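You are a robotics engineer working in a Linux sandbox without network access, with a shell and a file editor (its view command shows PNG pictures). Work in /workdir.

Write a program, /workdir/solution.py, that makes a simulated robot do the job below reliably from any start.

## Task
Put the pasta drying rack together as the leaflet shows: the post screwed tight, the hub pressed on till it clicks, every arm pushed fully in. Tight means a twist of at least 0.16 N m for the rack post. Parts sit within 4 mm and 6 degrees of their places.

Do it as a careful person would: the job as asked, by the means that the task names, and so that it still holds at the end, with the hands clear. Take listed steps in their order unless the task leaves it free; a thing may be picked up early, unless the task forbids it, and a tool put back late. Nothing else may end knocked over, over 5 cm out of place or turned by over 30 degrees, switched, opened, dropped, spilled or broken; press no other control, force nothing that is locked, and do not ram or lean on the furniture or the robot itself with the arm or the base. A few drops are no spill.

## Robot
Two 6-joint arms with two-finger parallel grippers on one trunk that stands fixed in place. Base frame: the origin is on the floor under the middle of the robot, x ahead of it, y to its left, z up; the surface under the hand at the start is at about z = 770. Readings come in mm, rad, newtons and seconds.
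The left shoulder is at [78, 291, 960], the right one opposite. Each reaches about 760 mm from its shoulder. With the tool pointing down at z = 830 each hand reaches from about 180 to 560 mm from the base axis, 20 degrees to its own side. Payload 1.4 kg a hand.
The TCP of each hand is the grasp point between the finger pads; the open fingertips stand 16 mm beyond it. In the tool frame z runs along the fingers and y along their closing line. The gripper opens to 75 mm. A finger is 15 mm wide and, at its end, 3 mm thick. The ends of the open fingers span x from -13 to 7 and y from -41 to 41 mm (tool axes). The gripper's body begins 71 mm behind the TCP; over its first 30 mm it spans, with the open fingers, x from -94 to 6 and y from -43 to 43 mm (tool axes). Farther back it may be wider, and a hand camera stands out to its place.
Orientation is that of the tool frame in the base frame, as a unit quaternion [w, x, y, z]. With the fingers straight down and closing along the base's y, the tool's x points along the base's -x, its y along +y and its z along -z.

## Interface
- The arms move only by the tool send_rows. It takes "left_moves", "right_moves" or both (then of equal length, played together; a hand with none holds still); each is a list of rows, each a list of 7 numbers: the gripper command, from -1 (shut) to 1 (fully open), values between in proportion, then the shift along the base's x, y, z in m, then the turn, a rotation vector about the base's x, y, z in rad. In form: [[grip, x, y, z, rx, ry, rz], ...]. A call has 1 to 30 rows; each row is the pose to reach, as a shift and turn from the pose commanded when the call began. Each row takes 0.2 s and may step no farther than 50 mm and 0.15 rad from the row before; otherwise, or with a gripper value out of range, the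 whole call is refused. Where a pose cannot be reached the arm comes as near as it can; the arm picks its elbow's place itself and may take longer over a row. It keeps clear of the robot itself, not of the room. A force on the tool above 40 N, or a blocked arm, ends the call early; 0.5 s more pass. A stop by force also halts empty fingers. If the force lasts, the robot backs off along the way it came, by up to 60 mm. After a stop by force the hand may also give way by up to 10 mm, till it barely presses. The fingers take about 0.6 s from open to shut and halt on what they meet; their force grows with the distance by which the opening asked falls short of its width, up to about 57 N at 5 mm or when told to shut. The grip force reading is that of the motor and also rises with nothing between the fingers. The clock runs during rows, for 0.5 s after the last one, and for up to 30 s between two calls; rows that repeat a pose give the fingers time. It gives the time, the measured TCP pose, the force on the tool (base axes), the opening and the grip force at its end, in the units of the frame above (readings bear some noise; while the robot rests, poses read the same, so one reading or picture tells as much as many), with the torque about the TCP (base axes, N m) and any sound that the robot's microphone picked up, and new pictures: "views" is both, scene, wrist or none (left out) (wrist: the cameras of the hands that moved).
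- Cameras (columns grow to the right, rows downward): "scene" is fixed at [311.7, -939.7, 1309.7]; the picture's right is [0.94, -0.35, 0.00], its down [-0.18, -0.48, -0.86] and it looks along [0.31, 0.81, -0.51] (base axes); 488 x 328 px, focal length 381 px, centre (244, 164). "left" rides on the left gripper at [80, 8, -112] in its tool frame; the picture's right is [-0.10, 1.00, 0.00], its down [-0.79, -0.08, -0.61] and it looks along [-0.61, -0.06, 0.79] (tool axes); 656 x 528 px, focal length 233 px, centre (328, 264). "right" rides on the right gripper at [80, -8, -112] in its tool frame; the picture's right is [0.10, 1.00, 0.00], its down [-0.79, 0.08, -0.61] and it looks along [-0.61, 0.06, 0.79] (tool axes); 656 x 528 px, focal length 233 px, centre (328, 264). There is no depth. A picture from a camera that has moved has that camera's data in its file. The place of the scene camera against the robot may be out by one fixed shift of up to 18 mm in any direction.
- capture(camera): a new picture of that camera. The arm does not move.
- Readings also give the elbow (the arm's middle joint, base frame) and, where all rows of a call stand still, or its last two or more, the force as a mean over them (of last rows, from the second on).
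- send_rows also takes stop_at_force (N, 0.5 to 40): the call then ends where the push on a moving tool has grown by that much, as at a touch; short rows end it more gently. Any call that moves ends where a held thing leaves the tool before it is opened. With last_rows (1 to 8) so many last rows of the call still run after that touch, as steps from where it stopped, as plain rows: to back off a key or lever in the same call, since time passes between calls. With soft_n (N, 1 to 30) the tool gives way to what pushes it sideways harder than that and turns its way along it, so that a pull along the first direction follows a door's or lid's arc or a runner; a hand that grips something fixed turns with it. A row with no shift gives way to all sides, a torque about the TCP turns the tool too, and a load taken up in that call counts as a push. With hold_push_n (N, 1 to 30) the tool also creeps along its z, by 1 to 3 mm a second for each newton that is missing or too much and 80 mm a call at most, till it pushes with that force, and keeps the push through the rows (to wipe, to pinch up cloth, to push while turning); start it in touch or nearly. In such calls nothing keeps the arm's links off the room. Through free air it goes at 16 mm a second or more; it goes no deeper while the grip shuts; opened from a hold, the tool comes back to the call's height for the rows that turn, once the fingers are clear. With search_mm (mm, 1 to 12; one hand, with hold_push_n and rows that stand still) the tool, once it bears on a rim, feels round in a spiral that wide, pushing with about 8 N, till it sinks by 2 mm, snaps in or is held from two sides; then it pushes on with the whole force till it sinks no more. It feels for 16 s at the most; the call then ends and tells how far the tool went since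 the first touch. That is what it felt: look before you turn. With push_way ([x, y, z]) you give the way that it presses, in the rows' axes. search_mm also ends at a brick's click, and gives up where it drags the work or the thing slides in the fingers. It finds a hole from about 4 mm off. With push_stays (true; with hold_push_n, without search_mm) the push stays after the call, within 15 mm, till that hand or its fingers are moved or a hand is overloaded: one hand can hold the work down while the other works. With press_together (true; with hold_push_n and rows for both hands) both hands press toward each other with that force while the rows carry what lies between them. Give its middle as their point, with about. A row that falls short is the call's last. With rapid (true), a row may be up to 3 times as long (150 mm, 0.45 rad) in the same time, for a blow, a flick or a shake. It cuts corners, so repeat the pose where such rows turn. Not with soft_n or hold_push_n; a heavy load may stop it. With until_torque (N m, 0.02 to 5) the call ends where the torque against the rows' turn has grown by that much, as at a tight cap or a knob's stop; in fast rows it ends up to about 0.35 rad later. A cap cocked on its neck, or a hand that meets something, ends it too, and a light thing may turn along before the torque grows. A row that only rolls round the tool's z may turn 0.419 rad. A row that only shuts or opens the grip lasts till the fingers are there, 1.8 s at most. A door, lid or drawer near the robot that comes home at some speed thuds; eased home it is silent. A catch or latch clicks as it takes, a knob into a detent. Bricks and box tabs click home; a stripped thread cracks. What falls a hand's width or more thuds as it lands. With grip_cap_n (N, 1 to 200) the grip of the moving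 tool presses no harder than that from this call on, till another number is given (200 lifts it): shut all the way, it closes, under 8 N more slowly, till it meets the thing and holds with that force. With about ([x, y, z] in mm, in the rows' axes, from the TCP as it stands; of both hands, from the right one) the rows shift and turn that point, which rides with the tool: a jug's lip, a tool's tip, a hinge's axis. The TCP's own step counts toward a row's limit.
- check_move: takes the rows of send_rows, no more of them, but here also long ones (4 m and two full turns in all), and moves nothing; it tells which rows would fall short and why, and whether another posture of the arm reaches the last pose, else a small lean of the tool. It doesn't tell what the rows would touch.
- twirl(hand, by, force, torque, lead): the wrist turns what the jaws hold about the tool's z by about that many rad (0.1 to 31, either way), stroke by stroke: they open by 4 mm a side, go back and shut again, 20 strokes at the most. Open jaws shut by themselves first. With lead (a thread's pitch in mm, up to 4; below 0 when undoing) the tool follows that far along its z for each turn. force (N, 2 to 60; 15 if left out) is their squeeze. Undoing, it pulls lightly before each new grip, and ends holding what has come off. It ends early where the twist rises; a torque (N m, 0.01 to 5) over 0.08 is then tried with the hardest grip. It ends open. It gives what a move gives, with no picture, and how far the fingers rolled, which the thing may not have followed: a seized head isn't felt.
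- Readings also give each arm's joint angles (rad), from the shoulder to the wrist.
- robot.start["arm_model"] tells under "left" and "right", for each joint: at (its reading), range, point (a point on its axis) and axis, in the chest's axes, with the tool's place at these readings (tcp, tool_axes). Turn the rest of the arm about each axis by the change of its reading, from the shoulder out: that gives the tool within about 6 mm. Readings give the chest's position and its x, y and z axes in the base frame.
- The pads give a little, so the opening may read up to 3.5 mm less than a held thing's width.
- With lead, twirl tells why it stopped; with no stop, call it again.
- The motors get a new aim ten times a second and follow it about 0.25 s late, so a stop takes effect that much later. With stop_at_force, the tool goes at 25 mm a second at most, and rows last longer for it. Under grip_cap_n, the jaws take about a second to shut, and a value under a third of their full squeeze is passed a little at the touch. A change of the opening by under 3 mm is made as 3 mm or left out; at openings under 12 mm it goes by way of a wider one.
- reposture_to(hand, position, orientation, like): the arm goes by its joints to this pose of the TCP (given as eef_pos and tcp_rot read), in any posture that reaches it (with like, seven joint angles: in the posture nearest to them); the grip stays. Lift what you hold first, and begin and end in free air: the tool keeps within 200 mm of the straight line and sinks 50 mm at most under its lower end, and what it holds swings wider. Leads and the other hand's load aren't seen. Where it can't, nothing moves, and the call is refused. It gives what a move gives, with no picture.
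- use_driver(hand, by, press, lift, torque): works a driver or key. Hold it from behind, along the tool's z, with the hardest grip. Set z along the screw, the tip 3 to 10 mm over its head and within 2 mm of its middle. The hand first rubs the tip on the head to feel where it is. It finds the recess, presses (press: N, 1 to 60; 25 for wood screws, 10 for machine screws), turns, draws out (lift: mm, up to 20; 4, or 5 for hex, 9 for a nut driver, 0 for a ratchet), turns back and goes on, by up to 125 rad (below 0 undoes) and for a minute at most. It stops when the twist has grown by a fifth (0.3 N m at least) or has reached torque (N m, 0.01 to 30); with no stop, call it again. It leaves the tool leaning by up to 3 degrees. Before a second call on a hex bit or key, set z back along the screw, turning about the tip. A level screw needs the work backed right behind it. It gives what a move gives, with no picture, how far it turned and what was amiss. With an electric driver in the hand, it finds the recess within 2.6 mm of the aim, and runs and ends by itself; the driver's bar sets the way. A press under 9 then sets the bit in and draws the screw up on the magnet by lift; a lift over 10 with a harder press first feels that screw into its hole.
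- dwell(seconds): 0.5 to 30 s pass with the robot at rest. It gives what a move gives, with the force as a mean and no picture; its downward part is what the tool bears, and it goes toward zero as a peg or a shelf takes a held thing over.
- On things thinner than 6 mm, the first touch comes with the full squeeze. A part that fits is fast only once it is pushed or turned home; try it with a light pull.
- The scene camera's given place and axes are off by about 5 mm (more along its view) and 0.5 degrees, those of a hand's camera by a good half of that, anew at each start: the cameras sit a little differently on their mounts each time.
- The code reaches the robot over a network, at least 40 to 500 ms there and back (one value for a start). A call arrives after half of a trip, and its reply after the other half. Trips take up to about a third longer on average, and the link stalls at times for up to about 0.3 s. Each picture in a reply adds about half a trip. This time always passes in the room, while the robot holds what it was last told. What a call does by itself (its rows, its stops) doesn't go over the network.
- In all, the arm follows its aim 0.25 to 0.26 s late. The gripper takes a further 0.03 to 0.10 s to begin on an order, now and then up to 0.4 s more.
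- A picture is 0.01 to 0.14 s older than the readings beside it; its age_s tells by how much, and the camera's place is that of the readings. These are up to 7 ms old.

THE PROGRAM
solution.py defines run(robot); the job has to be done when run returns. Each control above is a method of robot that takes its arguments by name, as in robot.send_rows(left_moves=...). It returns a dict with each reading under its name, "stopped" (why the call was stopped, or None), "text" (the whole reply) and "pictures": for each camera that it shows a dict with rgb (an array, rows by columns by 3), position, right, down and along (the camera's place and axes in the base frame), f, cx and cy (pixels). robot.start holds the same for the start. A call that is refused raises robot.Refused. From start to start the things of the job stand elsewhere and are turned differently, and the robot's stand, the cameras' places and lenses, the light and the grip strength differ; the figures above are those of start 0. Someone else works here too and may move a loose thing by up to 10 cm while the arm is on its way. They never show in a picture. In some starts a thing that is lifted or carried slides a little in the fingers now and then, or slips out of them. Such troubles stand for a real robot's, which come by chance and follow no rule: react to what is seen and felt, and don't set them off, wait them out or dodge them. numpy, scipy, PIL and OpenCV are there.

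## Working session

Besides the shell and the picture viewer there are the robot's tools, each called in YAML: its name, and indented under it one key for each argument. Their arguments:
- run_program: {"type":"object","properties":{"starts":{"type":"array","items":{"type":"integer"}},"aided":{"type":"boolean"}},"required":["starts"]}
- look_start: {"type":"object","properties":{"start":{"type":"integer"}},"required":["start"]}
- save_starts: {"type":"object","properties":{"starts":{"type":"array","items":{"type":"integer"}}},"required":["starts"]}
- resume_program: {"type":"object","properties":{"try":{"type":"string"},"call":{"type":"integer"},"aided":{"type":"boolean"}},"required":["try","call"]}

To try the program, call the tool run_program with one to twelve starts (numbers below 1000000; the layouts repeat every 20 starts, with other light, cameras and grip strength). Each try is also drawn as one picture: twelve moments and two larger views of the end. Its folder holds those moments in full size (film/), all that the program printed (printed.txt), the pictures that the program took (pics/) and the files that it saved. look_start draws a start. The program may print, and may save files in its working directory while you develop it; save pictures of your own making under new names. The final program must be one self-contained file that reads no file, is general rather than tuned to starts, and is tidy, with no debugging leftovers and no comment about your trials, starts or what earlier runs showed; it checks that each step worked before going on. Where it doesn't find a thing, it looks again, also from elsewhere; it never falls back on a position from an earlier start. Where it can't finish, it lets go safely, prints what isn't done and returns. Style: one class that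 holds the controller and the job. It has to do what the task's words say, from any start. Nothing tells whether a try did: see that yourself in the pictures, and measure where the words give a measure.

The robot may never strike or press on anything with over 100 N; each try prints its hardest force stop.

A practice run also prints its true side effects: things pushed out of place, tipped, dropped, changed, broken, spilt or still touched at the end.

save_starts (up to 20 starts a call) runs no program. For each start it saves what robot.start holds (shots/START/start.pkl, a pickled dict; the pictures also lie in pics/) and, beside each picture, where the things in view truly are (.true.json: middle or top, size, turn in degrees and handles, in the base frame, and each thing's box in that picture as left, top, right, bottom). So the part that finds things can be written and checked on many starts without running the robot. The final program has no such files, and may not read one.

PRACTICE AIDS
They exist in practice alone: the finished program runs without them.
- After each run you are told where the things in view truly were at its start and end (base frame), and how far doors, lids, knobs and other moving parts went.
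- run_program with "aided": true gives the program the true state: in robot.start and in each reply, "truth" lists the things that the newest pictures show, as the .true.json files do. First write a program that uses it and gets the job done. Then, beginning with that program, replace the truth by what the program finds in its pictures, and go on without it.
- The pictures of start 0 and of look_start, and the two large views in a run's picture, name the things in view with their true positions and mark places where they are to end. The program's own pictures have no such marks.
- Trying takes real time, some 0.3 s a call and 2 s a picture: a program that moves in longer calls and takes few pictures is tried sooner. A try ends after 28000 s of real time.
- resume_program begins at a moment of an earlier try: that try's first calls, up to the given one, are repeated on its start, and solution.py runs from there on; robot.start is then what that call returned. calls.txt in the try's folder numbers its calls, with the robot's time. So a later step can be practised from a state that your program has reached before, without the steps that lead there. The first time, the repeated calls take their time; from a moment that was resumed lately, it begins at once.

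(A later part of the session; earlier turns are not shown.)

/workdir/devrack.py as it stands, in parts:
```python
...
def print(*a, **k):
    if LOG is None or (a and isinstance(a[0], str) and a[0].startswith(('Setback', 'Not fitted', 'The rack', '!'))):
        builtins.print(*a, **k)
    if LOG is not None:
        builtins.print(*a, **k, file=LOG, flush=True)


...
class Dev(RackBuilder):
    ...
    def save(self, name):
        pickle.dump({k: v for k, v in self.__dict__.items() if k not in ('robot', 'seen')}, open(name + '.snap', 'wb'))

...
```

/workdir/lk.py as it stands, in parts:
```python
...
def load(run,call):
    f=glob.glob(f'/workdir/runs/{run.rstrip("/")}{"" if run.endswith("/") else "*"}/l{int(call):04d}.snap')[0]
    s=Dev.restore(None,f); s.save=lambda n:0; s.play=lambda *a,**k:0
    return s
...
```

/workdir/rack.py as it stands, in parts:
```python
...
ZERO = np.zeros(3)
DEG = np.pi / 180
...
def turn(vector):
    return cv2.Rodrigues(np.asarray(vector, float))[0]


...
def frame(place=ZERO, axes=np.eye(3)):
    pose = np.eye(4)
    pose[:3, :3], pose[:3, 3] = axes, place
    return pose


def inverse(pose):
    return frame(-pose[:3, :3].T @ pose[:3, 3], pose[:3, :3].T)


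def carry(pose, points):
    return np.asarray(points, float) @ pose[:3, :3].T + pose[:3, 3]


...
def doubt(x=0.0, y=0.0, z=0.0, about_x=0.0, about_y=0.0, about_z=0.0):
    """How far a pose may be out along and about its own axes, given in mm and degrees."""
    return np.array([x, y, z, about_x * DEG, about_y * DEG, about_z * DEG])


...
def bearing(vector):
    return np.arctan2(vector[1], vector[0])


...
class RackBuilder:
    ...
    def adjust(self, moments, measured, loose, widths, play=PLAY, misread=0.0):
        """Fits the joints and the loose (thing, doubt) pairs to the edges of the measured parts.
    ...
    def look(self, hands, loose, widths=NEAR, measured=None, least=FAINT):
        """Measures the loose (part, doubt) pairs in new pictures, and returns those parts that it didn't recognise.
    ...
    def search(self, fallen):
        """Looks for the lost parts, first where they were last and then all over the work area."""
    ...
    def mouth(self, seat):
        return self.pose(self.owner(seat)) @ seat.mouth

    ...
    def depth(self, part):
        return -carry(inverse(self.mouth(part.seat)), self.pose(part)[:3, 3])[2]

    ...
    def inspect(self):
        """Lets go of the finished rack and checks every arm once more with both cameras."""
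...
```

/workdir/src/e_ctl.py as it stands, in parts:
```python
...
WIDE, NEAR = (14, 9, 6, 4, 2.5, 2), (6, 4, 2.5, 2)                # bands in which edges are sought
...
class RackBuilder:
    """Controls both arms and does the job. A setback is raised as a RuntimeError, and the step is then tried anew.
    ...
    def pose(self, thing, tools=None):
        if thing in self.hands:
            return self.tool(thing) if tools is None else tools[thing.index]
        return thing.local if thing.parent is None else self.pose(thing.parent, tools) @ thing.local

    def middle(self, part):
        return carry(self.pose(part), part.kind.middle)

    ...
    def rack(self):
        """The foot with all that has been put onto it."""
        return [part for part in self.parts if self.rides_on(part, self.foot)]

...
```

```bash
cd /workdir && for s in 41 42 44 45 46 47 48 50 51 52; do echo "# $s"; grep -A1 "push 10" runs/037_start$s/log.txt | grep "look lr" | sed 's/.*arm \([0-9]\):\([0-9.]*\) .*AT \(\[[^]]*\]\) tilt \(\[[^]]*\]\).*/\1 \2 \3\4/' | tr '\n' '|'; echo; done; grep -n "look lr.*arm\|push \|^== \|!" runs/037_start46/log.txt | tail -16 | cut -c1-260
```

```text
# 41
4 0.21 [-0.4 -0.2 -20.9][2.4 0]|1 0.07 [-0.6 -0.2 -20.9][2.5 -0.4]|6 0.33 [-0.6 -0.2 -20.7][2.5 -0.1]|3 0.70 [-0.7 -0.6 -20.4][2.5 -0.1]|2 0.12 [-0.7 0 -20.6][2.5 0.2]|5 0.13 [-0.6 0 -20.7][2.5 0.4]|7 0.34 [-0.8 -0.5 -20.9][2.5 0.8]|8 0.04 [-0.5 0.4 -20.4][2.3 0.2]|
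# 42
5 0.10 [-0.7 0.2 -20.5][2.5 -0.4]|2 0.34 [-0.6 0.3 -20.8][2.5 -0.3]|1 0.20 [-0.7 -0.6 -20.4][2.5 -0.1]|3 0.35 [-0.8 -0.7 -20.6][2.5 0]|4 0.04 [-0.6 0.2 -19.8][2.5 0.4]|6 0.11 [-0.6 -0.5 -20.4][2.5 0.4]|7 0.07 [-0.4 0 -20.5][2.4 0.5]|8 0.08 [-0.4 -0.2 -20.9][2.3 0.1]|
# 44
5 0.22 [-0.5 0 -20.8][2.5 -0.5]|2 0.18 [-0.2 -0.6 -20.6][2.5 -0.3]|1 0.11 [-0.5 -0.6 -20.1][2.5 0.2]|4 0.03 [-0.2 -0.6 -21][2.6 0]|3 0.05 [-0.4 0.4 -20.2][2.4 0.4]|6 0.03 [-0.3 0.7 -20.2][2.5 0]|7 0.03 [-0.2 0.3 -19.8][2.6 0.6]|8 0.17 [0.2 0.5 -21.1][2.5 0.2]|
# 45
5 0.34 [-0.4 -0.7 -20.3][2.5 -0.3]|2 0.12 [-0.6 -0.2 -21.2][2.5 0.2]|1 0.34 [-0.4 -0.6 -20.7][2.5 -0.1]|4 0.33 [-0.5 -0.8 -21.3][2.5 0]|3 0.02 [-0.5 -0.1 -20.1][2.5 0.4]|6 0.10 [-0.4 -0.4 -20.4][2.4 0.3]|7 0.04 [-0.3 -0.4 -20.9][2.4 0.5]|8 0.03 [-0.4 -0.3 -20.4][2.4 0.3]|
# 46
4 0.15 [-0.5 -0.5 -20.5][2.5 -0.3]|2 0.13 [-0.6 -0.2 -20.8][2.4 -0.1]|1 0.05 [-0.3 -1.3 -21][2.4 -0.4]|5 0.28 [-0.5 -0.5 -20.6][2.5 -0.2]|3 0.11 [-0.6 -0.1 -20.1][2.4 0.3]|6 0.03 [-0.5 -0.9 -20.6][2.5 0.4]|7 0.05 [-0.5 -0.9 -20.2][2.5 0.5]|8 0.01 [-0.4 0.4 -22.1][2.6 -3.5]|
# 47
4 0.36 [-0.5 -0.1 -20.6][2.6 -0.5]|2 0.29 [-0.5 -0.3 -20.7][2.5 -0.4]|1 0.54 [-0.4 -1 -21.4][2.6 -0.2]|3 0.31 [-0.6 -0.6 -21][2.8 -0.2]|5 0.12 [-0.6 -0.2 -20.8][2.5 0.4]|6 0.04 [-0.6 0.2 -19.7][2.4 0.5]|8 0.01 [-1 -0.9 -20.3][2.6 0.3]|7 0.15 [-0.1 0.3 -21.3][2.6 -0.3]|
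# 48
4 0.34 [-1 0.3 -20][2.5 -0.4]|2 0.02 [-0.8 -0.4 -20.3][2.6 -0.4]|1 0.38 [-1.1 -0.4 -20.3][2.5 -0.1]|3 0.02 [-1 -0.7 -20.1][2.4 0]|5 0.04 [-0.6 0.9 -19.6][2.3 0.3]|6 0.31 [-0.8 0.2 -20.3][2.5 0.3]|7 0.04 [-1.2 -0.5 -19.1][2.5 0.3]|8 0.28 [-0.7 -0.1 -19.2][2.2 0]|
# 50
5 0.36 [-0.5 0.1 -20.7][2.5 -0.4]|3 0.32 [-0.6 -0.5 -21][2.5 -0.2]|1 0.35 [-0.5 -0.4 -20.7][2.4 -0.3]|4 0.20 [-0.5 -0.7 -20.6][2.5 -0.4]|6 0.03 [-0.6 -0.2 -21][2.5 0.5]|2 0.01 [-0.4 -0.3 -19.9][2.5 0.2]|7 0.03 [-0.5 -0.3 -20.7][2.5 0.5]|8 0.02 [-0.5 -0.4 -19.9][2.5 0.3]|
# 51
4 0.26 [-0.5 0.1 -20.7][2.6 -0.5]|1 0.39 [-0.7 -0.2 -20.2][2.6 -0.3]|3 0.34 [-0.5 -0.2 -20.7][2.5 -0.4]|2 0.82 [-0.8 -0.6 -20.2][2.5 -0.3]|6 0.02 [-0.8 0.4 -20.3][2.4 0.5]|5 0.15 [-0.7 0.1 -20.5][2.6 0.5]|7 0.18 [-0.9 -0.4 -20.9][2.6 0.7]|8 0.33 [-0.8 -0.2 -20.5][2.3 -0.2]|
# 52
4 0.34 [-0.8 -0.2 -20.8][2.5 -0.4]|2 0.33 [-0.5 -0.3 -21.1][2.4 -0.4]|1 0.34 [-0.8 -0.6 -20.6][2.5 -0.1]|3 0.36 [-0.6 -0.8 -21][2.5 -0.1]|5 0.33 [-0.4 0.4 -20.5][2.4 -2.1]|6 0.24 [-0.6 -0.4 -20.3][2.6 0.6]|7 0.29 [-0.5 -0.5 -20.8][2.3 0.4]|8 0.25 [-0.5 -0.5 -21][2.4 0.4]|
256:  [546] look lr x1  arm 7:0.31 e11/13 [0 0.1 0 0.1 0 0] AT [-1.1 0 5.9] tilt [-0.1 0] foot:0.08 e25/116 [0 0 0 0 0 0] slack [0.3, 0.3] 
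258:  [550] push 3:2.2 6:3.0 8.5:9.1
259:  [554] push 10:17.0 10:20.2 10:20.3 11:20.5
260:  [558] look lr x1  arm 7:0.05 e4/17 [3.6 0.2 0.9 -0.2 1.8 0] AT [-0.5 -0.9 -20.2] tilt [2.5 0.5] foot:0.18 e14/89 [-0.4 -0.4 0 0 0 -0.1] slack [0.3, 0.3] 
261:== fit_arm call 558 t 1190.5 rack [485.41 -60.67 779.64]
263:!  [564] t=1204.6 send_rows stopped in row 11 (left hand): the held thing left ['stopped in row 11 (left hand): the held thing left the tool; the commanded pose is now t
266:== fit_arm call 569 t 1214.7 rack [486.62 -61.13 779.64]
272:!  [580] t=1241.8 send_rows stopped in row 9 (left hand): the held thing left  ['stopped in row 9 (left hand): the held thing left the tool; the commanded pose is now th
275:== fit_arm call 584 t 1250.6 rack [485.21 -59.3 779.64]
289:  [613] look lr x1  arm 8:0.35 e11/16 [0.4 -0.2 -0.4 -0.1 -0.2 0] AT [14.2 1 27] tilt [-2 -0.2] foot:0.09 e26/110 [-0.4 -2.3 0 0 0 0] slack [0.3, 0.5] 
292:  [616] look lr x1  arm 8:0.27 e11/18 [-0.1 0 0 0 0.1 0] AT [-0.9 -0.2 7] tilt [0.1 -0.2] foot:0.14 e28/125 [-0.1 0.3 0 0 0 0.1] slack [0.4, 0.4] 
294:  [620] push 3:1.5 6:2.4 8.5:4.2
295:  [625] push 10:9.7 10:14.4 10:17.7 11:19.9 11:20.0
296:  [629] look lr x4  arm 8:0.01 e2/9 [3 -3.4 -1.7 3.8 2.1 0.1] AT [-0.4 0.4 -22.1] tilt [2.6 -3.5] foot:0.15 e33/122 [-0.7 -1.6 0 0 0 -0.5] slack [0.4, 0.2] 
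297:== inspect call 629 t 1336.2 rack [480.14 -60.66 779.64]
299:  [635] look lr x73  foot:0.27 e48/147 [1.1 -0.2 0 0 0 -0.2] arm 1:0.01 e0/6 [0.8 -0.6 0.8 -0.1 0.7 0] AT [-0.4 -2.1 -20.2] tilt [3.1 -0.3] arm 2:0.30 e6/8 [-0.3 -0.1 -0.2 -0.5 0.1 0] AT [-1 -1 -21] tilt [2.5 0.4] slack [0.3, 0.3] 
```

```bash
cd /workdir && cat > tmp/skew.py <<'E'
import sys,glob; sys.path.insert(0,'/workdir')
from lk import *
run,name,first=sys.argv[1],'arm '+sys.argv[2],int(sys.argv[3]); last=int(sys.argv[4]) if len(sys.argv)>4 else 9999
for f in sorted(glob.glob(f'runs/{run}/l*.snap')):
    n=int(f[-9:-5])
    if n<first or n>last: continue
    s=load(run+'/',n); hands,loose,widths,measured=s.spec
    arm=next(p for p in s.parts if p.name==name)
    if arm.parent is not s.hub or s.foot not in [l[0] for l in loose]: continue
    RackBuilder.look(s,hands,loose,widths,measured); m=s.seen
    out=[]
    for y in (-4,-2,0,2,4):
        arm.local=arm.seat.mouth@frame(-Z*10)@frame(ZERO,turn(Y*2.5*DEG)@turn(X*-y*DEG))@frame(-Z*10.7)
        r=RackBuilder.adjust(s,[m],s.rack(),[(arm,doubt(.3,.3,1,1,.3))],NEAR); r.accept(); k=s.rack().index(arm)
        q=inverse(s.mouth(arm.seat))@s.pose(arm)
        out.append((round(float(r.matched[k]/max(r.shown[k],1)),2),int(r.shown[k]),(q[:2,2]/DEG).round(1)))
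    print(n,''.join(h.name[0] for h in hands),'dir',round(bearing(s.mouth(arm.seat)[:3,2])/DEG),max(out,key=lambda o:o[0]),'centre',out[2])
E
python3 tmp/skew.py 037_start43 1 381
```

```text
381 lr dir 133 (0.99, 148, array([2.5, -0.4])) centre (0.93, 147, array([2.6, -0.8]))
387 l dir 134 (1.0, 55, array([2.6, -0.8])) centre (1.0, 55, array([2.5, 0]))
390 l dir 134 (1.0, 41, array([2.5, 0.2])) centre (1.0, 41, array([2.5, 0.2]))
396 l dir 91 (0.95, 41, array([2.6, -1])) centre (0.88, 41, array([2.5, 0.2]))
399 l dir 90 (0.98, 48, array([2.7, -0.8])) centre (0.83, 48, array([2.5, 0.4]))
413 lr dir 91 (0.98, 56, array([2.6, -1])) centre (0.77, 56, array([2.5, 0.3]))
416 lr dir 91 (0.99, 57, array([2.6, -0.9])) centre (0.83, 56, array([2.5, 0.4]))
426 lr dir 91 (0.97, 59, array([2.6, -1])) centre (0.87, 59, array([2.5, 0.1]))
430 l dir 91 (0.88, 72, array([2.8, -0.9])) centre (0.87, 70, array([2.6, 0.1]))
434 l dir 34 (0.96, 70, array([2.7, -1.2])) centre (0.96, 68, array([2.5, 0]))
437 l dir 35 (0.93, 35, array([2.5, -0.2])) centre (0.93, 35, array([2.5, -0.2]))
444 l dir -5 (0.98, 41, array([2.5, -0.6])) centre (0.98, 41, array([2.5, -0.6]))
455 lr dir -5 (0.93, 57, array([2.5, -0.5])) centre (0.93, 57, array([2.5, -0.5]))
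458 lr dir -5 (0.99, 59, array([2.5, -0.4])) centre (0.99, 59, array([2.5, -0.4]))
470 lr dir -6 (0.97, 63, array([2.5, -0.4])) centre (0.97, 63, array([2.5, -0.4]))
474 l dir -5 (0.48, 2, array([2.5, -0.1])) centre (0.48, 2, array([2.5, -0.1]))
481 l dir -46 (1.0, 9, array([2.5, -0.1])) centre (1.0, 9, array([2.5, -0.1]))
484 l dir -46 (0.67, 16, array([2.5, -2])) centre (0.42, 15, array([2.5, -0.4]))
488 l dir -93 (1.0, 12, array([2.5, -0.2])) centre (1.0, 12, array([2.5, -0.2]))
491 l dir -93 (1.0, 22, array([2.6, -0.2])) centre (1.0, 22, array([2.6, -0.2]))
505 lr dir -92 (0.94, 107, array([2.5, 0.2])) centre (0.94, 107, array([2.5, 0.2]))
508 lr dir -92 (0.94, 112, array([2.5, 0.2])) centre (0.94, 112, array([2.5, 0.2]))
521 lr dir -92 (0.95, 110, array([2.5, 0.1])) centre (0.95, 110, array([2.5, 0.1]))
525 l dir -92 (1.0, 86, array([2.6, 0])) centre (1.0, 86, array([2.6, 0]))
529 l dir -153 (1.0, 85, array([2.5, 0.3])) centre (1.0, 85, array([2.5, 0.3]))
532 l dir -153 (0.55, 47, array([2.6, 3.3])) centre (0.13, 46, array([2.5, 0.1]))
542 l dir -153 (0.97, 69, array([2.5, -3.9])) centre (0.21, 72, array([2.4, 0.5]))
545 l dir -153 (0.88, 48, array([2.5, -3.9])) centre (0.12, 48, array([2.4, 0.5]))
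550 l dir 176 (0.98, 49, array([2.4, -3.8])) centre (0.08, 50, array([2.5, 0]))
561 lr dir 176 (0.94, 121, array([2.4, -3.8])) centre (0.58, 123, array([2.3, -0.4]))
564 lr dir 176 (0.97, 129, array([2.4, -3.8])) centre (0.62, 130, array([2.2, -0.6]))
577 lr dir 176 (0.99, 130, array([2.5, -3.6])) centre (0.57, 131, array([2.2, -1]))
582 lr dir 176 (0.97, 180, array([2.6, -3.7])) centre (0.14, 180, array([2.5, 0.7]))
583 lr dir 175 (0.96, 180, array([2.7, -3.1])) centre (0.21, 180, array([2.4, -1]))
```

```bash
cd /workdir && sed -n 234,252p runs/037_start43/log.txt | cut -c1-230; echo; sed -n 261,290p runs/037_start46/log.txt | cut -c1-230; python3 lk.py 037_start43 0 525 529 532 542
```

```text
  [521] look lr x1  arm 7:0.34 e7/18 [6.9 -0.9 0.5 0.7 1.3 0] AT [-0.5 -1 -21] tilt [2.6 0] foot:0.47 e63/96 [-0.1 0 0 0 0 0.2] slack [0.8, 0.3] 
== fit_arm call 521 t 1064.5 rack [475.5 -44.89 780.99]
  [525] look l x1  foot:0.05 e4/8 [-2.5 -2.3 0 0 0 0.1] slack [0.4] 
  [528] stroke l -11->-70 got -72 twist -0.26 shift [8 1] moved [7 -2] at [485 -50]
  [529] look l x8  foot:0.02 e0/1 [-2.1 -1.6 0 0 0 -0.4] slack [0.9] 
  [532] look l x14  foot:0.30 e2/14 [0 0 0 0 0 0] slack [0.9] LOST
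    ['fit_arm:1580', 'bring_hole:1557', 'take_hold:1388', 'see_rack:1375', 'confirm:989'] call 532
Setback: the foot is not seen where it should be.
  [538] stock f:472,-45,791 p:472,-45,904 h:472,-45,1020 a:385,-87,1011 a:515,-132,1011 a:559,-2,1011 a:430,42,1011 a:564,-76,1011 a:502,47,1011 a:381,-14,1011 a:524,-533,785
== fit_arm call 539 t 1104.3 rack [472.31 -45.39 780.99]
  [542] look l x1  foot:0.52 e13/13 [2.1 -4 0 0 0 0] slack [0.2] 
  [545] look l x14  foot:0.16 e3/5 [0.9 -2.1 0 0 0 0.1] slack [0.2] 
  [546] land l [-1.1 1.7 -1.6]
  [549] stroke l -17->-50 got -52 twist -0.44 shift [8 3] moved [4 1] at [482 -48]
  [550] look l x1  foot:0.01 e0/7 [-0.4 -0.4 0 0 0 4.8] slack [0.2] 
  [553] look r x50  arm 8:0.63 e1/15 [-5.8 -8.1 5.7 -0.2 -0.2 0] slack [0.3] 
  [554] land r [-0.3 1.3 -0.5]
  [555] look r x1  arm 8:0.35 e1/15 [-0.1 -0.1 -0.3 0 0 0] slack [0.2] 
  [556] land r [-2 -0.2 -2.7]

== fit_arm call 558 t 1190.5 rack [485.41 -60.67 779.64]
  [562] look l x1  foot:0.03 e0/0 [0.3 -1.3 0 0 0 0.4] slack [0.3] 
!  [564] t=1204.6 send_rows stopped in row 11 (left hand): the held thing left ['stopped in row 11 (left hand): the held thing left the tool; the commanded pose is now t
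    ['fit_arm:1580', 'bring_hole:1559', 'stroke:1857', 'stroke:1399', 'swing:1372', 'move:804', 'follow:795', 'play:761'] call 565
Setback: stopped in row 11 (left hand): the held thing left the tool; the commanded pose is now the measured one.
== fit_arm call 569 t 1214.7 rack [486.62 -61.13 779.64]
  [572] look l x6  foot:0.31 e13/17 [1.6 3.2 0 0 0 -13.8] slack [0.2] 
  [575] look l x1  foot:0.13 e0/11 [-0.6 -1.2 0 0 0 0] slack [0.3] 
  [576] land l [-0.9 0.5 -4]
  [577] land l [-1.1 1.9 -5]
  [578] land l [1.5 -1.3 5]
!  [580] t=1241.8 send_rows stopped in row 9 (left hand): the held thing left  ['stopped in row 9 (left hand): the held thing left the tool; the commanded pose is now th
    ['fit_arm:1580', 'bring_hole:1559', 'stroke:1857', 'stroke:1399', 'swing:1372', 'move:804', 'follow:795', 'play:761'] call 581
Setback: stopped in row 9 (left hand): the held thing left the tool; the commanded pose is now the measured one.
== fit_arm call 584 t 1250.6 rack [485.21 -59.3 779.64]
  [587] look l x4  foot:0.25 e11/31 [2.3 0.9 0 0 0 -7.1] slack [0.4] 
  [590] look l x1  foot:0.14 e0/8 [-1.5 -0.9 0 0 0 -0.3] slack [0.4] 
  [593] stroke l -1->-67 got -69 twist -0.39 shift [3 7] moved [1 1] at [486 -57]
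  [594] look l x1  foot:0.04 e0/3 [-4 -0.8 0 0 0 0.4] slack [0.5] 
  [597] look l x1  foot:0.01 e0/8 [1.8 -1.8 0 0 0 -0.2] slack [0.2] 
  [598] land l [0 0.6 -4.6]
  [599] land l [0.4 1.2 -0.3]
  [604] look r x1  arm 8:0.43 e2/16 [-1.4 -0.7 3.7 0.1 -0.6 0] slack [0.3] 
  [605] land r [-0.5 1.9 -4.6]
  [606] land r [-0.8 -0.7 0.3]
  [607] look r x1  arm 8:0.34 e1/16 [-0.1 -0.1 -0.3 0.1 -0.1 0] slack [0.2] 
  [608] land r [-2.6 1.2 -1.7]
  [611] look r x1  arm 8:0.82 e12/12 [-0.7 -0.7 1.2 0.4 -0.3 0] slack [0.0] 
  [613] look lr x1  arm 8:0.35 e11/16 [0.4 -0.2 -0.4 -0.1 -0.2 0] AT [14.2 1 27] tilt [-2 -0.2] foot:0.09 e26/110 [-0.4 -2.3 0 0 0 0] slack [0.3, 0.5] 
  [614] land r [-0.6 0.2 -10.9]
  [525] look l x1  foot:0.05 e4/8 [-2.5 -2.3 0 0 0 0.1] slack [0.4] 
  [529] look l x8  foot:0.02 e0/1 [-2.1 -1.6 0 0 0 -0.4] slack [0.9] 
  [532] look l x14  foot:0.30 e2/14 [0 0 0 0 0 0] slack [0.9] LOST
  [542] look l x1  foot:0.52 e13/13 [2.1 -4 0 0 0 0] slack [0.2] 
```

View /workdir/tmp/a.png

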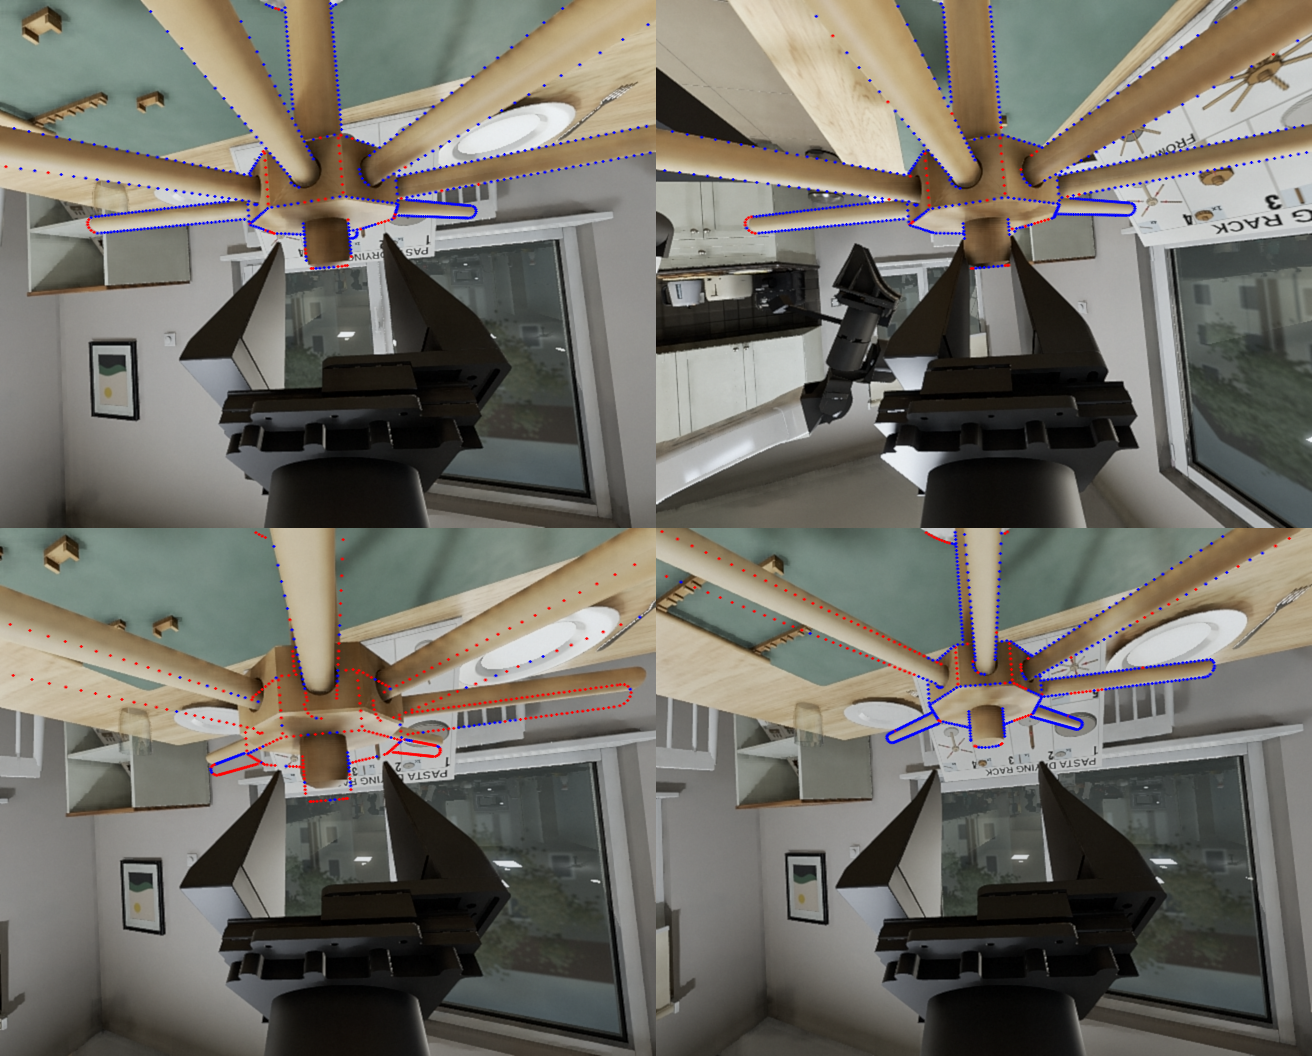

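```bash
cd /workdir && for s in 41 42 43 44 45 46 47 48 49 50 51 52; do echo "# $s"; sed -n '/== fit_arm/,$p' runs/037_start$s/log.txt | grep -A1 "stroke [lr]" | python3 -c "
import sys,re
L=[l for l in sys.stdin if not l.startswith('--')]
o=[]
for a,b in zip(L,L[1:]):
    m=re.search(r'stroke (.) (-?\d+)->(-?\d+) got (-?\d+) twist (\S+) shift (\[.*?\]) moved (\[.*?\])',a); n=re.search(r'x(\d+) +foot:\S+ \S+ \[(\S+) (\S+) \S+ \S+ \S+ (\S+)\] slack \[(\S+)\]',b)
    if m and n: o.append(f'{m[1]}{int(m[2])-int(m[4])}:{n[4]}/{(float(n[2])**2+float(n[3])**2)**.5:.0f}mm/s{n[5]}')
print(' '.join(o))"; done; grep -n "grip_force\|send_rows" runs/037_start46/calls.txt | sed -n '555,560p' | cut -c1-200
```

```text
# 41
r101:1.7/2mm/s0.2 r93:0.3/2mm/s0.2 r91:12.3/5mm/s0.1 r13:3.3/2mm/s0.1 l53:1/2mm/s0.7 l82:0.8/1mm/s0.9 l81:1/3mm/s1.0 l19:-0.1/1mm/s0.5 l82:17.7/5mm/s0.8 l24:4.4/0mm/s0.5
# 42
r17:-0.6/2mm/s0.2 r89:14.1/3mm/s0.1 r14:2/1mm/s0.2 r91:4.4/3mm/s0.2 r94:11.2/3mm/s0.1 r12:3.9/1mm/s0.2 l54:12/4mm/s0.5 l12:0/1mm/s0.4 l71:1.3/0mm/s0.5 l20:6.1/2mm/s0.3 l71:0.3/1mm/s0.5 l26:0.3/1mm/s0.3 l71:0.8/1mm/s0.5 l19:5.7/1mm/s0.4
# 43
r32:13.8/2mm/s0.2 r15:-0.8/1mm/s0.1 r88:1.5/2mm/s0.2 r93:-0.3/2mm/s0.1 r91:14/5mm/s0.1 r15:3.1/1mm/s0.1 l48:4.9/1mm/s0.3 l57:-0.1/3mm/s0.5 l44:4.3/2mm/s0.3 l57:16.7/5mm/s0.5 l53:5.5/3mm/s0.6 l61:-0.4/3mm/s0.9 l35:4.8/1mm/s0.2
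# 44
r13:-0.1/1mm/s0.2 r88:0.9/3mm/s0.3 r91:0.9/2mm/s0.2 r91:2.5/2mm/s0.2 l54:0.7/3mm/s0.6 l77:0.6/2mm/s1.2 l13:1.3/0mm/s0.7 l77:0.2/1mm/s0.7 l15:0.1/1mm/s0.7 l71:0.9/2mm/s0.6 l19:4.5/1mm/s0.6
# 45
r15:0.1/1mm/s0.1 r89:7.7/1mm/s0.1 r98:0.8/1mm/s0.2 r91:7.3/1mm/s0.3 l59:6.9/5mm/s0.5 l81:6.3/2mm/s0.7 l21:5.8/2mm/s0.3 l81:0.5/4mm/s0.8 l15:0/1mm/s0.3 l71:0.9/4mm/s0.6 l19:8/2mm/s0.3
# 46
r47:0.2/1mm/s0.5 r90:0.8/2mm/s0.2 r92:5/1mm/s0.2 r95:13.4/3mm/s0.3 r14:2.7/2mm/s0.3 l54:16.4/9mm/s0.5 l15:6.3/2mm/s0.4 l81:10.8/6mm/s0.6 l26:7.3/8mm/s0.4 l83:1.6/4mm/s0.8 l18:0.2/1mm/s0.3 l68:0.4/4mm/s0.5
# 47
r89:0/0mm/s0.3 r90:3.6/1mm/s0.2 r95:-0.2/2mm/s0.1 l53:0.5/1mm/s0.4 l87:0.2/2mm/s0.8 l87:3.6/1mm/s1.2 l81:1.3/1mm/s1.0 l17:4.8/1mm/s0.5
# 48
r82:3.4/2mm/s0.3 r95:8/1mm/s0.4 r99:11.6/3mm/s0.2 r12:7/1mm/s0.2 l57:5/1mm/s0.5 l81:1.3/1mm/s0.6 l13:8.3/3mm/s0.3 l81:5.9/1mm/s0.6 l21:1/1mm/s0.5 l82:1.8/1mm/s0.7
# 49

# 50
r89:3.7/2mm/s0.2 r93:1.3/1mm/s0.1 r93:1.2/1mm/s0.2 l54:9.9/3mm/s0.4 l76:3.9/1mm/s0.6 l26:5.8/1mm/s0.6 l72:0.2/0mm/s0.7 l24:0.2/0mm/s0.3 l73:1.6/1mm/s0.7 l20:5.4/1mm/s0.4
# 51
r16:0.5/2mm/s0.2 r90:0.8/3mm/s0.3 r92:10.5/3mm/s0.4 r12:-0.2/1mm/s0.3 r88:2.2/3mm/s0.3 l54:0.1/2mm/s0.7 l81:0.5/1mm/s0.7 l82:2.5/1mm/s0.7 l20:0.2/0mm/s0.3 l82:0.7/1mm/s0.5
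# 52
r91:10.3/2mm/s0.2 r11:3.4/1mm/s0.2 r94:3.4/2mm/s0.2 r93:2.3/2mm/s0.3 l55:0.6/2mm/s0.4 l77:0.6/2mm/s0.9 l14:5.3/1mm/s0.3 l71:0.3/2mm/s0.4 l24:0.1/2mm/s0.5 l81:1.2/2mm/s0.8
562:562 1199.8 s send_rows
563:563 1201.3 s send_rows
564:564 1204.6 s send_rows
566:566 1206.3 s send_rows
567:567 1207.8 s send_rows
568:568 1209.9 s send_rows
```

```bash
cd /workdir && python3 lk.py 037_start46 0 562 572 575 587 590 594 >/dev/null; python3 -c "
from PIL import Image
im=Image.open('tmp/a.png'); print(im.size); im.resize((im.width*3//4,im.height*3//4)).save('tmp/a.png')"
```

```text
(1312, 1584)
```

View /workdir/tmp/a.png

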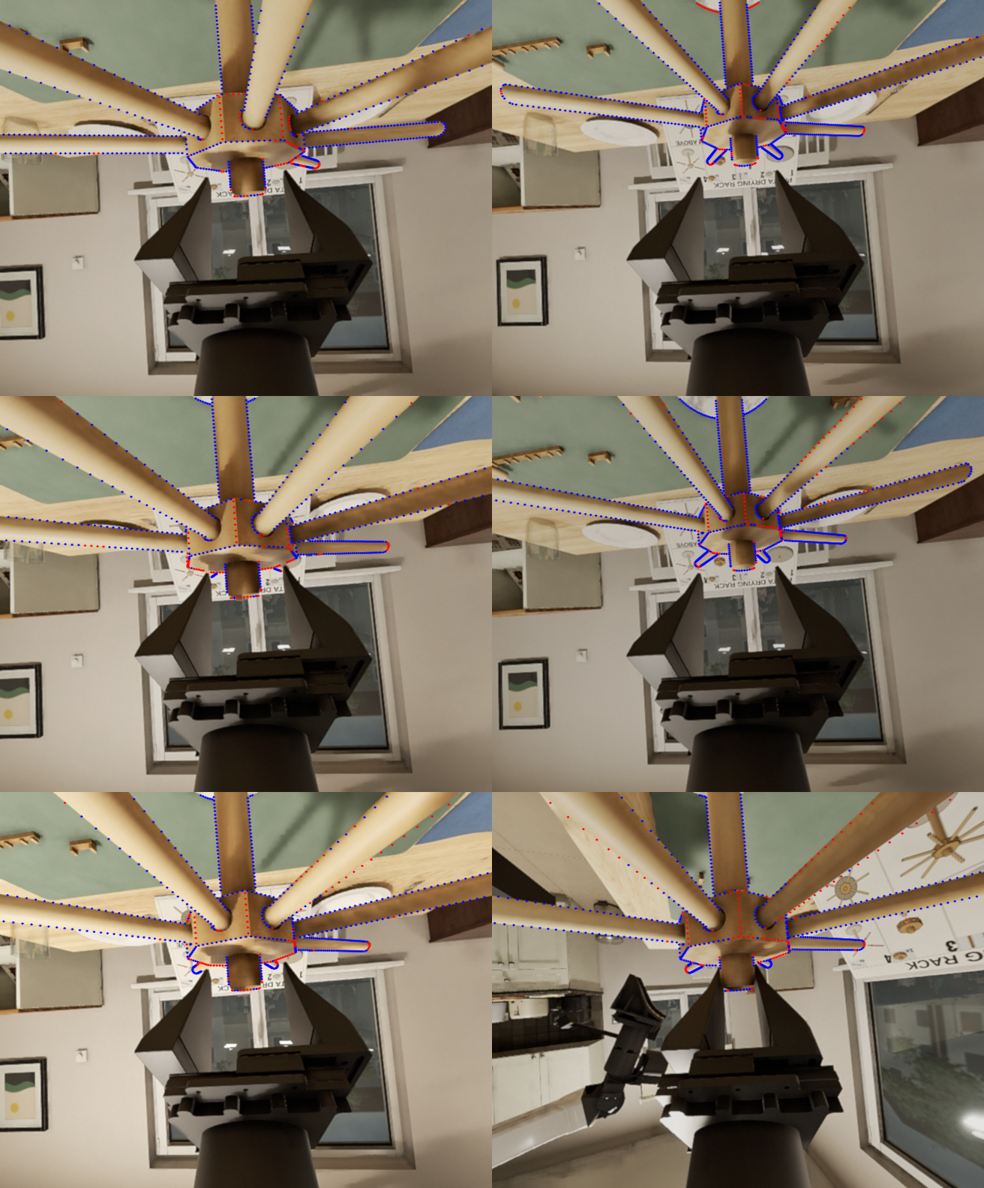

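```bash
cd /workdir && python3 lk.py 037_start46 0 616 629 | cut -c1-250; python3 tmp/skew.py 037_start52 5 0 | cut -c1-150 | head -12; sed -n 617,630p runs/037_start46/calls.txt
```

```text
  [616] look lr x1  arm 8:0.27 e11/18 [-0.1 0 0 0 0.1 0] AT [-0.9 -0.2 7] tilt [0.1 -0.2] foot:0.14 e28/125 [-0.1 0.3 0 0 0 0.1] slack [0.4, 0.4] 
  [629] look lr x4  arm 8:0.01 e2/9 [3 -3.4 -1.7 3.8 2.1 0.1] AT [-0.4 0.4 -22.1] tilt [2.6 -3.5] foot:0.15 e33/122 [-0.7 -1.6 0 0 0 -0.5] slack [0.4, 0.2] 
406 lr dir -145 (0.98, 145, array([2.4, -2.2])) centre (0.58, 144, array([2.7, -0.9]))
410 l dir -145 (0.96, 48, array([2.5, -1.9])) centre (0.29, 48, array([2.4, 0.5]))
414 l dir 139 (1.0, 46, array([2.5, -1.8])) centre (0.3, 46, array([2.4, 0.9]))
417 l dir 139 (0.97, 38, array([2.5, -1.7])) centre (0.26, 39, array([2.5, 1.2]))
422 l dir 130 (1.0, 35, array([2.5, -1.6])) centre (0.31, 35, array([2.5, 1.1]))
433 lr dir 130 (0.89, 62, array([2.5, -1.7])) centre (0.43, 63, array([2.4, 1.1]))
436 lr dir 130 (0.87, 68, array([2.5, -1.7])) centre (0.5, 69, array([2.5, 1.3]))
448 lr dir 130 (0.96, 84, array([2.4, -1.8])) centre (0.59, 85, array([2.4, 1]))
452 l dir 130 (0.96, 47, array([2.5, -1.6])) centre (0.23, 47, array([2.7, 0.9]))
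456 l dir 59 (0.98, 47, array([2.5, -1.6])) centre (0.38, 47, array([2.6, 0.8]))
459 l dir 59 (0.87, 90, array([2.8, -2.7])) centre (0.59, 91, array([2.5, 0.5]))
463 l dir 36 (0.79, 90, array([2.7, -2.9])) centre (0.56, 90, array([2.4, -0.1]))
617 1322.0 s send_rows
618 1323.1 s send_rows
619 1324.2 s send_rows
620 1325.3 s send_rows
621 1326.4 s send_rows
622 1327.4 s send_rows
623 1328.5 s send_rows
624 1329.6 s send_rows
625 1330.7 s send_rows
626 1332.0 s send_rows
627 1333.2 s send_rows
628 1335.3 s send_rows
629 1336.2 s send_rows
630 1338.6 s send_rows
```

View /workdir/tmp/a.png

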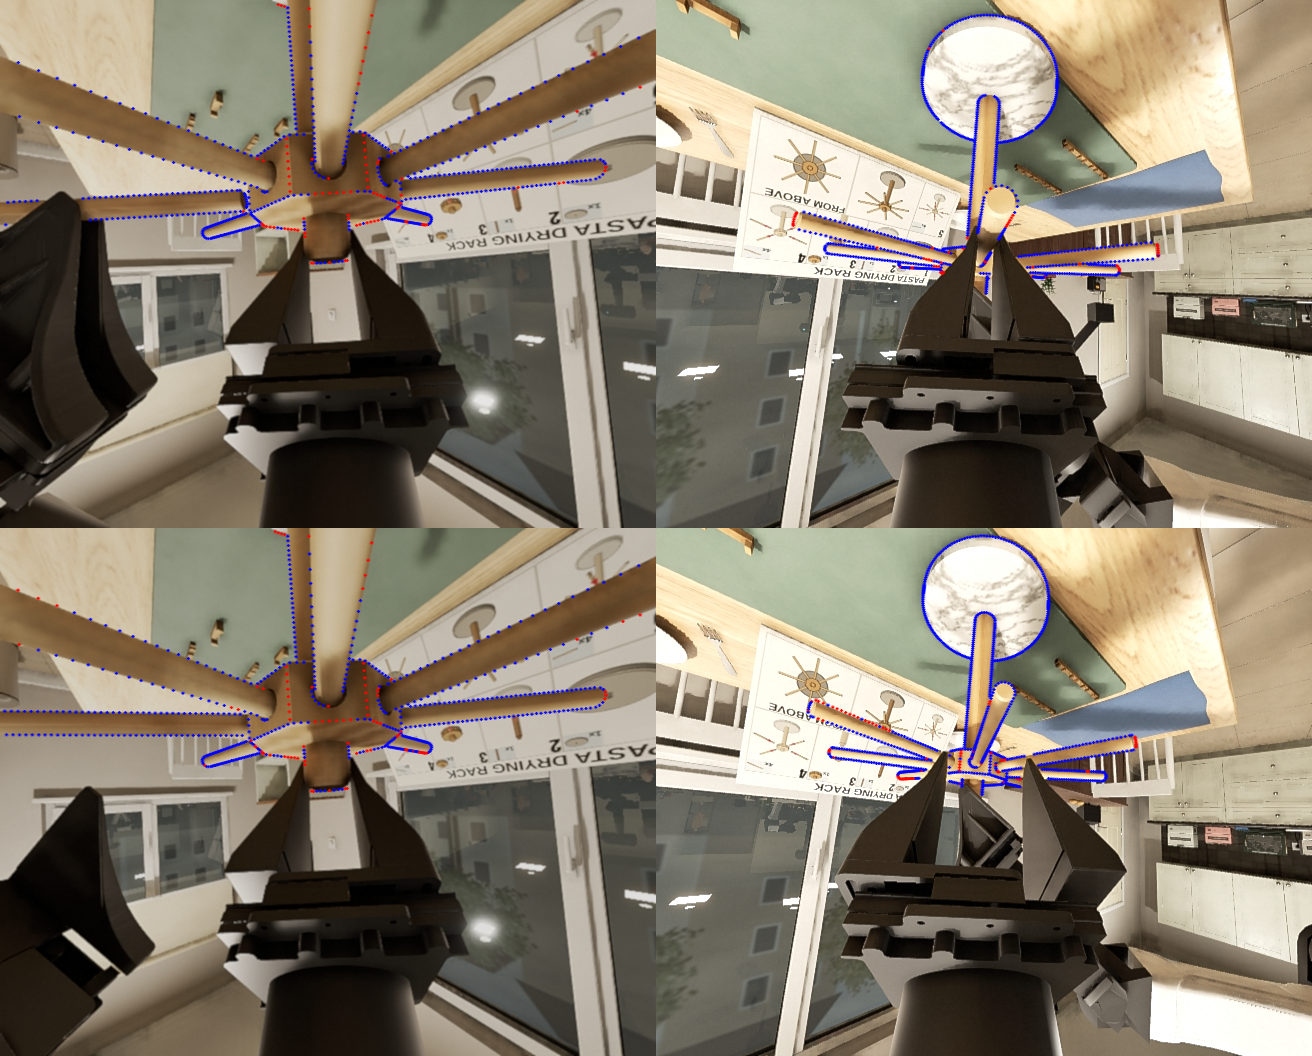

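```bash
cd /workdir && cat > tmp/insp.py <<'E'
import sys,glob; sys.path.insert(0,'/workdir')
from lk import *
for run in sorted(glob.glob(f'runs/{sys.argv[1]}*')):
    if not glob.glob(run+'/c*inspect.snap'): continue
    n=int(sorted(glob.glob(run+'/l*.snap'))[-1][-9:-5])
    for W in (NEAR,WIDE):
        s=load(run[5:]+'/',n); hands,loose,widths,measured=s.spec
        t=time.time(); un=RackBuilder.look(s,hands,loose,W,measured)
        q=[carry(inverse(s.mouth(a.seat)),s.middle(a)) for a in s.arms]
        print(run[5:],len(W),'side',np.array([x[1] for x in q]).round(1),'down',np.array([x[0] for x in q]).round(1),'depth',np.array([s.depth(a) for a in s.arms]).round(1),[p.name for p in un],round(time.time()-t))
E
OMP_NUM_THREADS=1 python3 tmp/insp.py 037
```

```text
037_start41 4 side [-1.3 0.1 -0.6 -0.1 0.3 0.1 0.5 0.8] down [2.7 3 3.3 2.9 2.6 2.9 3 3] depth [21.5 22.1 21.6 21.1 22.2 21.4 20.7 20.7] [] 1
037_start41 6 side [-1.3 0.2 -0.6 -0.1 0.3 0.1 0.6 0.8] down [2.7 3 3.3 2.9 2.6 2.9 3 3] depth [21.5 22 21.6 21.1 22.2 21.4 20.7 20.7] [] 1
037_start42 4 side [-0.2 -0.4 -0.3 0.5 -0.4 -0.2 0.2 0.3] down [2.9 2.6 3.2 2.9 2.9 2.9 2.8 3] depth [21.1 21.6 21.2 21.5 20.9 21.3 20.7 20.6] [] 2
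037_start42 6 side [-0.2 -0.4 -0.4 0.5 -0.4 -0.2 0.2 0.3] down [2.9 2.6 3.2 2.9 2.9 2.9 2.8 3] depth [21.1 21.6 21.2 21.5 20.9 21.3 20.7 20.5] [] 2
037_start43 4 side [-4.4 0 -0.1 -1.2 0.1 -0.2 0.2 0.9] down [3.1 2.7 2.4 3.6 2.5 2.9 2.9 3] depth [20.8 20.5 22.2 21.1 21.5 21 20.2 20.2] [] 2
037_start43 6 side [-4.4 0 0 -1.2 0.1 -0.2 0.2 0.9] down [3.1 2.7 2.4 3.6 2.5 2.9 2.9 3] depth [20.8 20.5 22.2 21.1 21.5 21 20.2 20.3] [] 2
037_start44 4 side [0.7 -0.8 0.4 0.4 -0.8 0.4 -0.1 0.7] down [3.4 2.7 2.9 3.6 2.6 2.7 2.9 3.1] depth [20.5 21 21.7 21.1 21 21.6 20.2 20.3] [] 1
037_start44 6 side [1.1 -0.8 0.2 0.4 -0.8 0.4 -0.1 0.8] down [3 2.6 2.8 3.6 2.6 2.6 2.9 3.1] depth [20.4 21.2 22 21.1 21.1 21.8 20.2 20.4] [] 2
037_start45 4 side [-0.6 -0.2 0.4 -0.5 -0.9 -0.3 0.3 0.3] down [3.1 2.4 2.8 3 3.1 3 2.8 2.7] depth [21.1 22 21 20.8 20.7 20.6 20.7 20.1] [] 1
037_start45 6 side [-0.6 -0.2 0.3 -0.5 -0.9 -0.3 0.3 0.3] down [3.1 2.4 2.8 3 3.1 3 2.8 2.7] depth [21.1 22 21 20.8 20.7 20.6 20.7 20.1] [] 1
037_start46 4 side [-2.4 -0.4 0.7 -0.2 -0.7 -0.4 -0.6 -4.7] down [3.8 2.4 3 2.9 3 2.6 2.7 2.9] depth [20.2 21 20.5 20.7 20.8 20.5 19.4 20.4] [] 3
037_start46 6 side [-2.5 -0.5 0.7 -0.1 -0.7 -0.4 -0.6 -4.7] down [3.8 2.4 3 2.9 3 2.6 2.7 2.8] depth [20.2 21 20.5 20.7 20.9 20.5 19.4 20.4] [] 3
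037_start47 4 side [-1.7 -1.6 0.5 0 0.7 0.6 0.3 -0.9] down [3.1 2.5 3 2.3 2.7 2.8 2.9 2.7] depth [20.6 21 20.6 20.4 21 21 19.9 20.2] [] 1
037_start47 6 side [-1.7 -1.6 0.5 0 0.7 0.6 0.3 -0.9] down [3.1 2.5 3 2.3 2.7 2.8 2.9 2.7] depth [20.6 21.1 20.6 20.4 21 21 19.9 20.2] [] 1
037_start48 4 side [-0.2 -0.9 -1 -0.4 0.7 0.7 -0.5 0.1] down [2.5 2.5 3 2.8 2.7 3.7 2.6 2.8] depth [20.4 21 21 20.6 21.1 21.4 20 19.9] [] 1
037_start48 6 side [-0.1 -0.9 -1 -0.4 0.7 0.7 -0.5 0.1] down [2.5 2.6 3 2.8 2.7 3.7 2.5 2.9] depth [20.4 21 21 20.5 21.1 21.4 20 19.9] [] 1
037_start50 4 side [-0.6 -0.4 -0.9 -1 -0.3 0.6 0.3 0.5] down [3.3 2.8 2.4 3.1 2.6 2.7 2.8 2.9] depth [20.9 20.6 21.6 20.8 20.7 21.4 20.3 19.8] [] 1
037_start50 6 side [-0.5 -0.4 -0.9 -1 -0.3 0.6 0.3 0.5] down [3.3 2.8 2.4 3.1 2.6 2.7 2.8 2.9] depth [20.9 20.6 21.6 20.8 20.7 21.4 20.3 19.8] [] 1
037_start51 4 side [-0.4 -0.9 -0.4 -0.5 0.5 0.8 0 -0.2] down [2.8 3.1 2.8 2.8 2.7 2.8 2.6 2.8] depth [20.5 21.4 22.4 20.9 22.2 21.4 20.7 20.9] [] 1
037_start51 6 side [-0.4 -0.9 -0.4 -0.6 0.5 0.8 0 -0.2] down [2.8 3.1 2.8 2.8 2.7 2.9 2.6 2.8] depth [20.5 21.4 22.5 20.9 22.2 21.4 20.8 21] [] 1
037_start52 4 side [-0.5 -1 -0.5 -0.4 -2.5 -0.2 -0.3 0.2] down [2.7 2.6 3.1 2.9 2.8 2.7 2.7 2.8] depth [20.7 22.1 20.8 20.8 21.4 21.3 20.7 20.3] [] 1
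037_start52 6 side [-0.5 -1 -0.5 -0.4 -2.5 -0.2 -0.3 0.2] down [2.7 2.6 3.1 2.9 2.8 2.7 2.7 2.8] depth [20.7 22 20.8 20.8 21.4 21.3 20.7 20.3] [] 1
```

```bash
cd /workdir && export OMP_NUM_THREADS=1; (python3 tmp/skew.py 037_start46 1 0 | awk '{print $1,$2,$4,$5,$6,$8}' | tr '\n' '|' > tmp/o1.txt &  python3 tmp/skew.py 037_start47 1 0 | awk '{print $1,$2,$4,$5,$6,$8}' | tr '\n' '|' > tmp/o2.txt; wait); cat tmp/o1.txt; echo; echo; cat tmp/o2.txt
```

```text
381 lr 136 (0.96, 139, -0.8]))|385 r 136 (0.91, 30, -0.5]))|389 r 54 (1.0, 51, -0.8]))|392 r 54 (0.0, 0, -4]))|398 r 43 (0.0, 0, -4]))|409 lr 43 (0.98, 69, -2.1]))|412 lr 43 (1.0, 77, -2.1]))|423 lr 43 (0.98, 67, -2]))|429 l 43 (0.92, 34, -0.8]))|432 l 43 (0.92, 32, -1.2]))|437 l 6 (0.97, 63, -1.2]))|440 l 6 (0.93, 28, -1.5]))|445 l -3 (0.91, 36, -1.7]))|456 lr -3 (0.86, 60, -1.7]))|459 lr -3 (0.86, 61, -1.6]))|471 lr -3 (0.89, 57, -1.5]))|475 l -3 (0.0, 0, -4]))|480 l -74 (0.82, 2, 2]))|483 l -74 (0.99, 34, -0.7]))|488 l -93 (0.78, 21, -0.1]))|499 lr -92 (0.96, 103, -0.5]))|502 lr -92 (1.0, 106, -0.4]))|514 lr -92 (0.97, 98, -0.6]))|518 l -91 (1.0, 90, -1.1]))|523 l -172 (0.99, 89, -0.4]))|526 l -173 (0.91, 44, -0.2]))|532 l 170 (0.89, 46, 0.2]))|543 lr 170 (0.94, 120, -0.2]))|546 lr 169 (0.95, 125, -0.2]))|558 lr 169 (0.94, 128, -0.1]))|562 l 170 (0.7, 33, -1.5]))|572 l 156 (0.96, 45, -1.6]))|575 l 156 (0.98, 41, -1.4]))|587 l 149 (1.0, 54, 0.1]))|590 l 149 (0.9, 42, 0.5]))|594 l 81 (0.93, 42, 0.4]))|597 l 80 (0.84, 51, -1.3]))|613 lr 80 (1.0, 50, -1.2]))|616 lr 80 (0.99, 54, -1.2]))|629 lr 80 (0.98, 56, -1.2]))|634 lr 80 (0.95, 101, -0.5]))|635 lr 80 (0.91, 101, -0.1]))|

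324 lr 136 (0.92, 141, -0.3]))|328 r 136 (1.0, 23, 0.4]))|335 r 40 (0.63, 22, 1.9]))|338 r 42 (0.0, 0, -4]))|353 lr 41 (0.99, 69, -3.9]))|356 lr 41 (1.0, 76, -3.9]))|367 lr 41 (1.0, 68, -2.2]))|373 l 41 (0.83, 36, -2.4]))|376 l 41 (0.6, 34, -2.5]))|380 l -11 (1.0, 35, -2.5]))|391 lr -12 (0.97, 59, -2.4]))|394 lr -11 (0.98, 57, -2.4]))|405 lr -12 (0.95, 57, -2.2]))|409 l -11 (1.0, 2, -2.1]))|414 l -98 (0.0, 1, -4]))|417 l -99 (1.0, 33, -1.8]))|432 lr -99 (0.97, 115, -1.5]))|435 lr -99 (0.94, 123, -1.5]))|446 lr -99 (0.96, 116, -1.4]))|450 l -99 (1.0, 85, -1]))|454 l 178 (0.96, 90, -0.9]))|457 l 177 (0.96, 46, -0.2]))|470 lr 177 (0.93, 127, -0.4]))|473 lr 177 (0.96, 128, -0.5]))|483 lr 177 (0.96, 129, -0.4]))|495 lr 177 (0.95, 132, -0.6]))|499 l 177 (0.57, 37, 0.2]))|503 l 97 (0.84, 37, 0.1]))|506 l 96 (0.94, 50, -1.4]))|513 l 85 (0.96, 48, -1.2]))|524 lr 85 (0.93, 53, -1.3]))|527 lr 85 (0.95, 57, -1.4]))|544 lr 85 (0.94, 56, -1.4]))|549 lr 85 (0.94, 108, -0.8]))|550 lr 85 (0.96, 109, -0.8]))|
```

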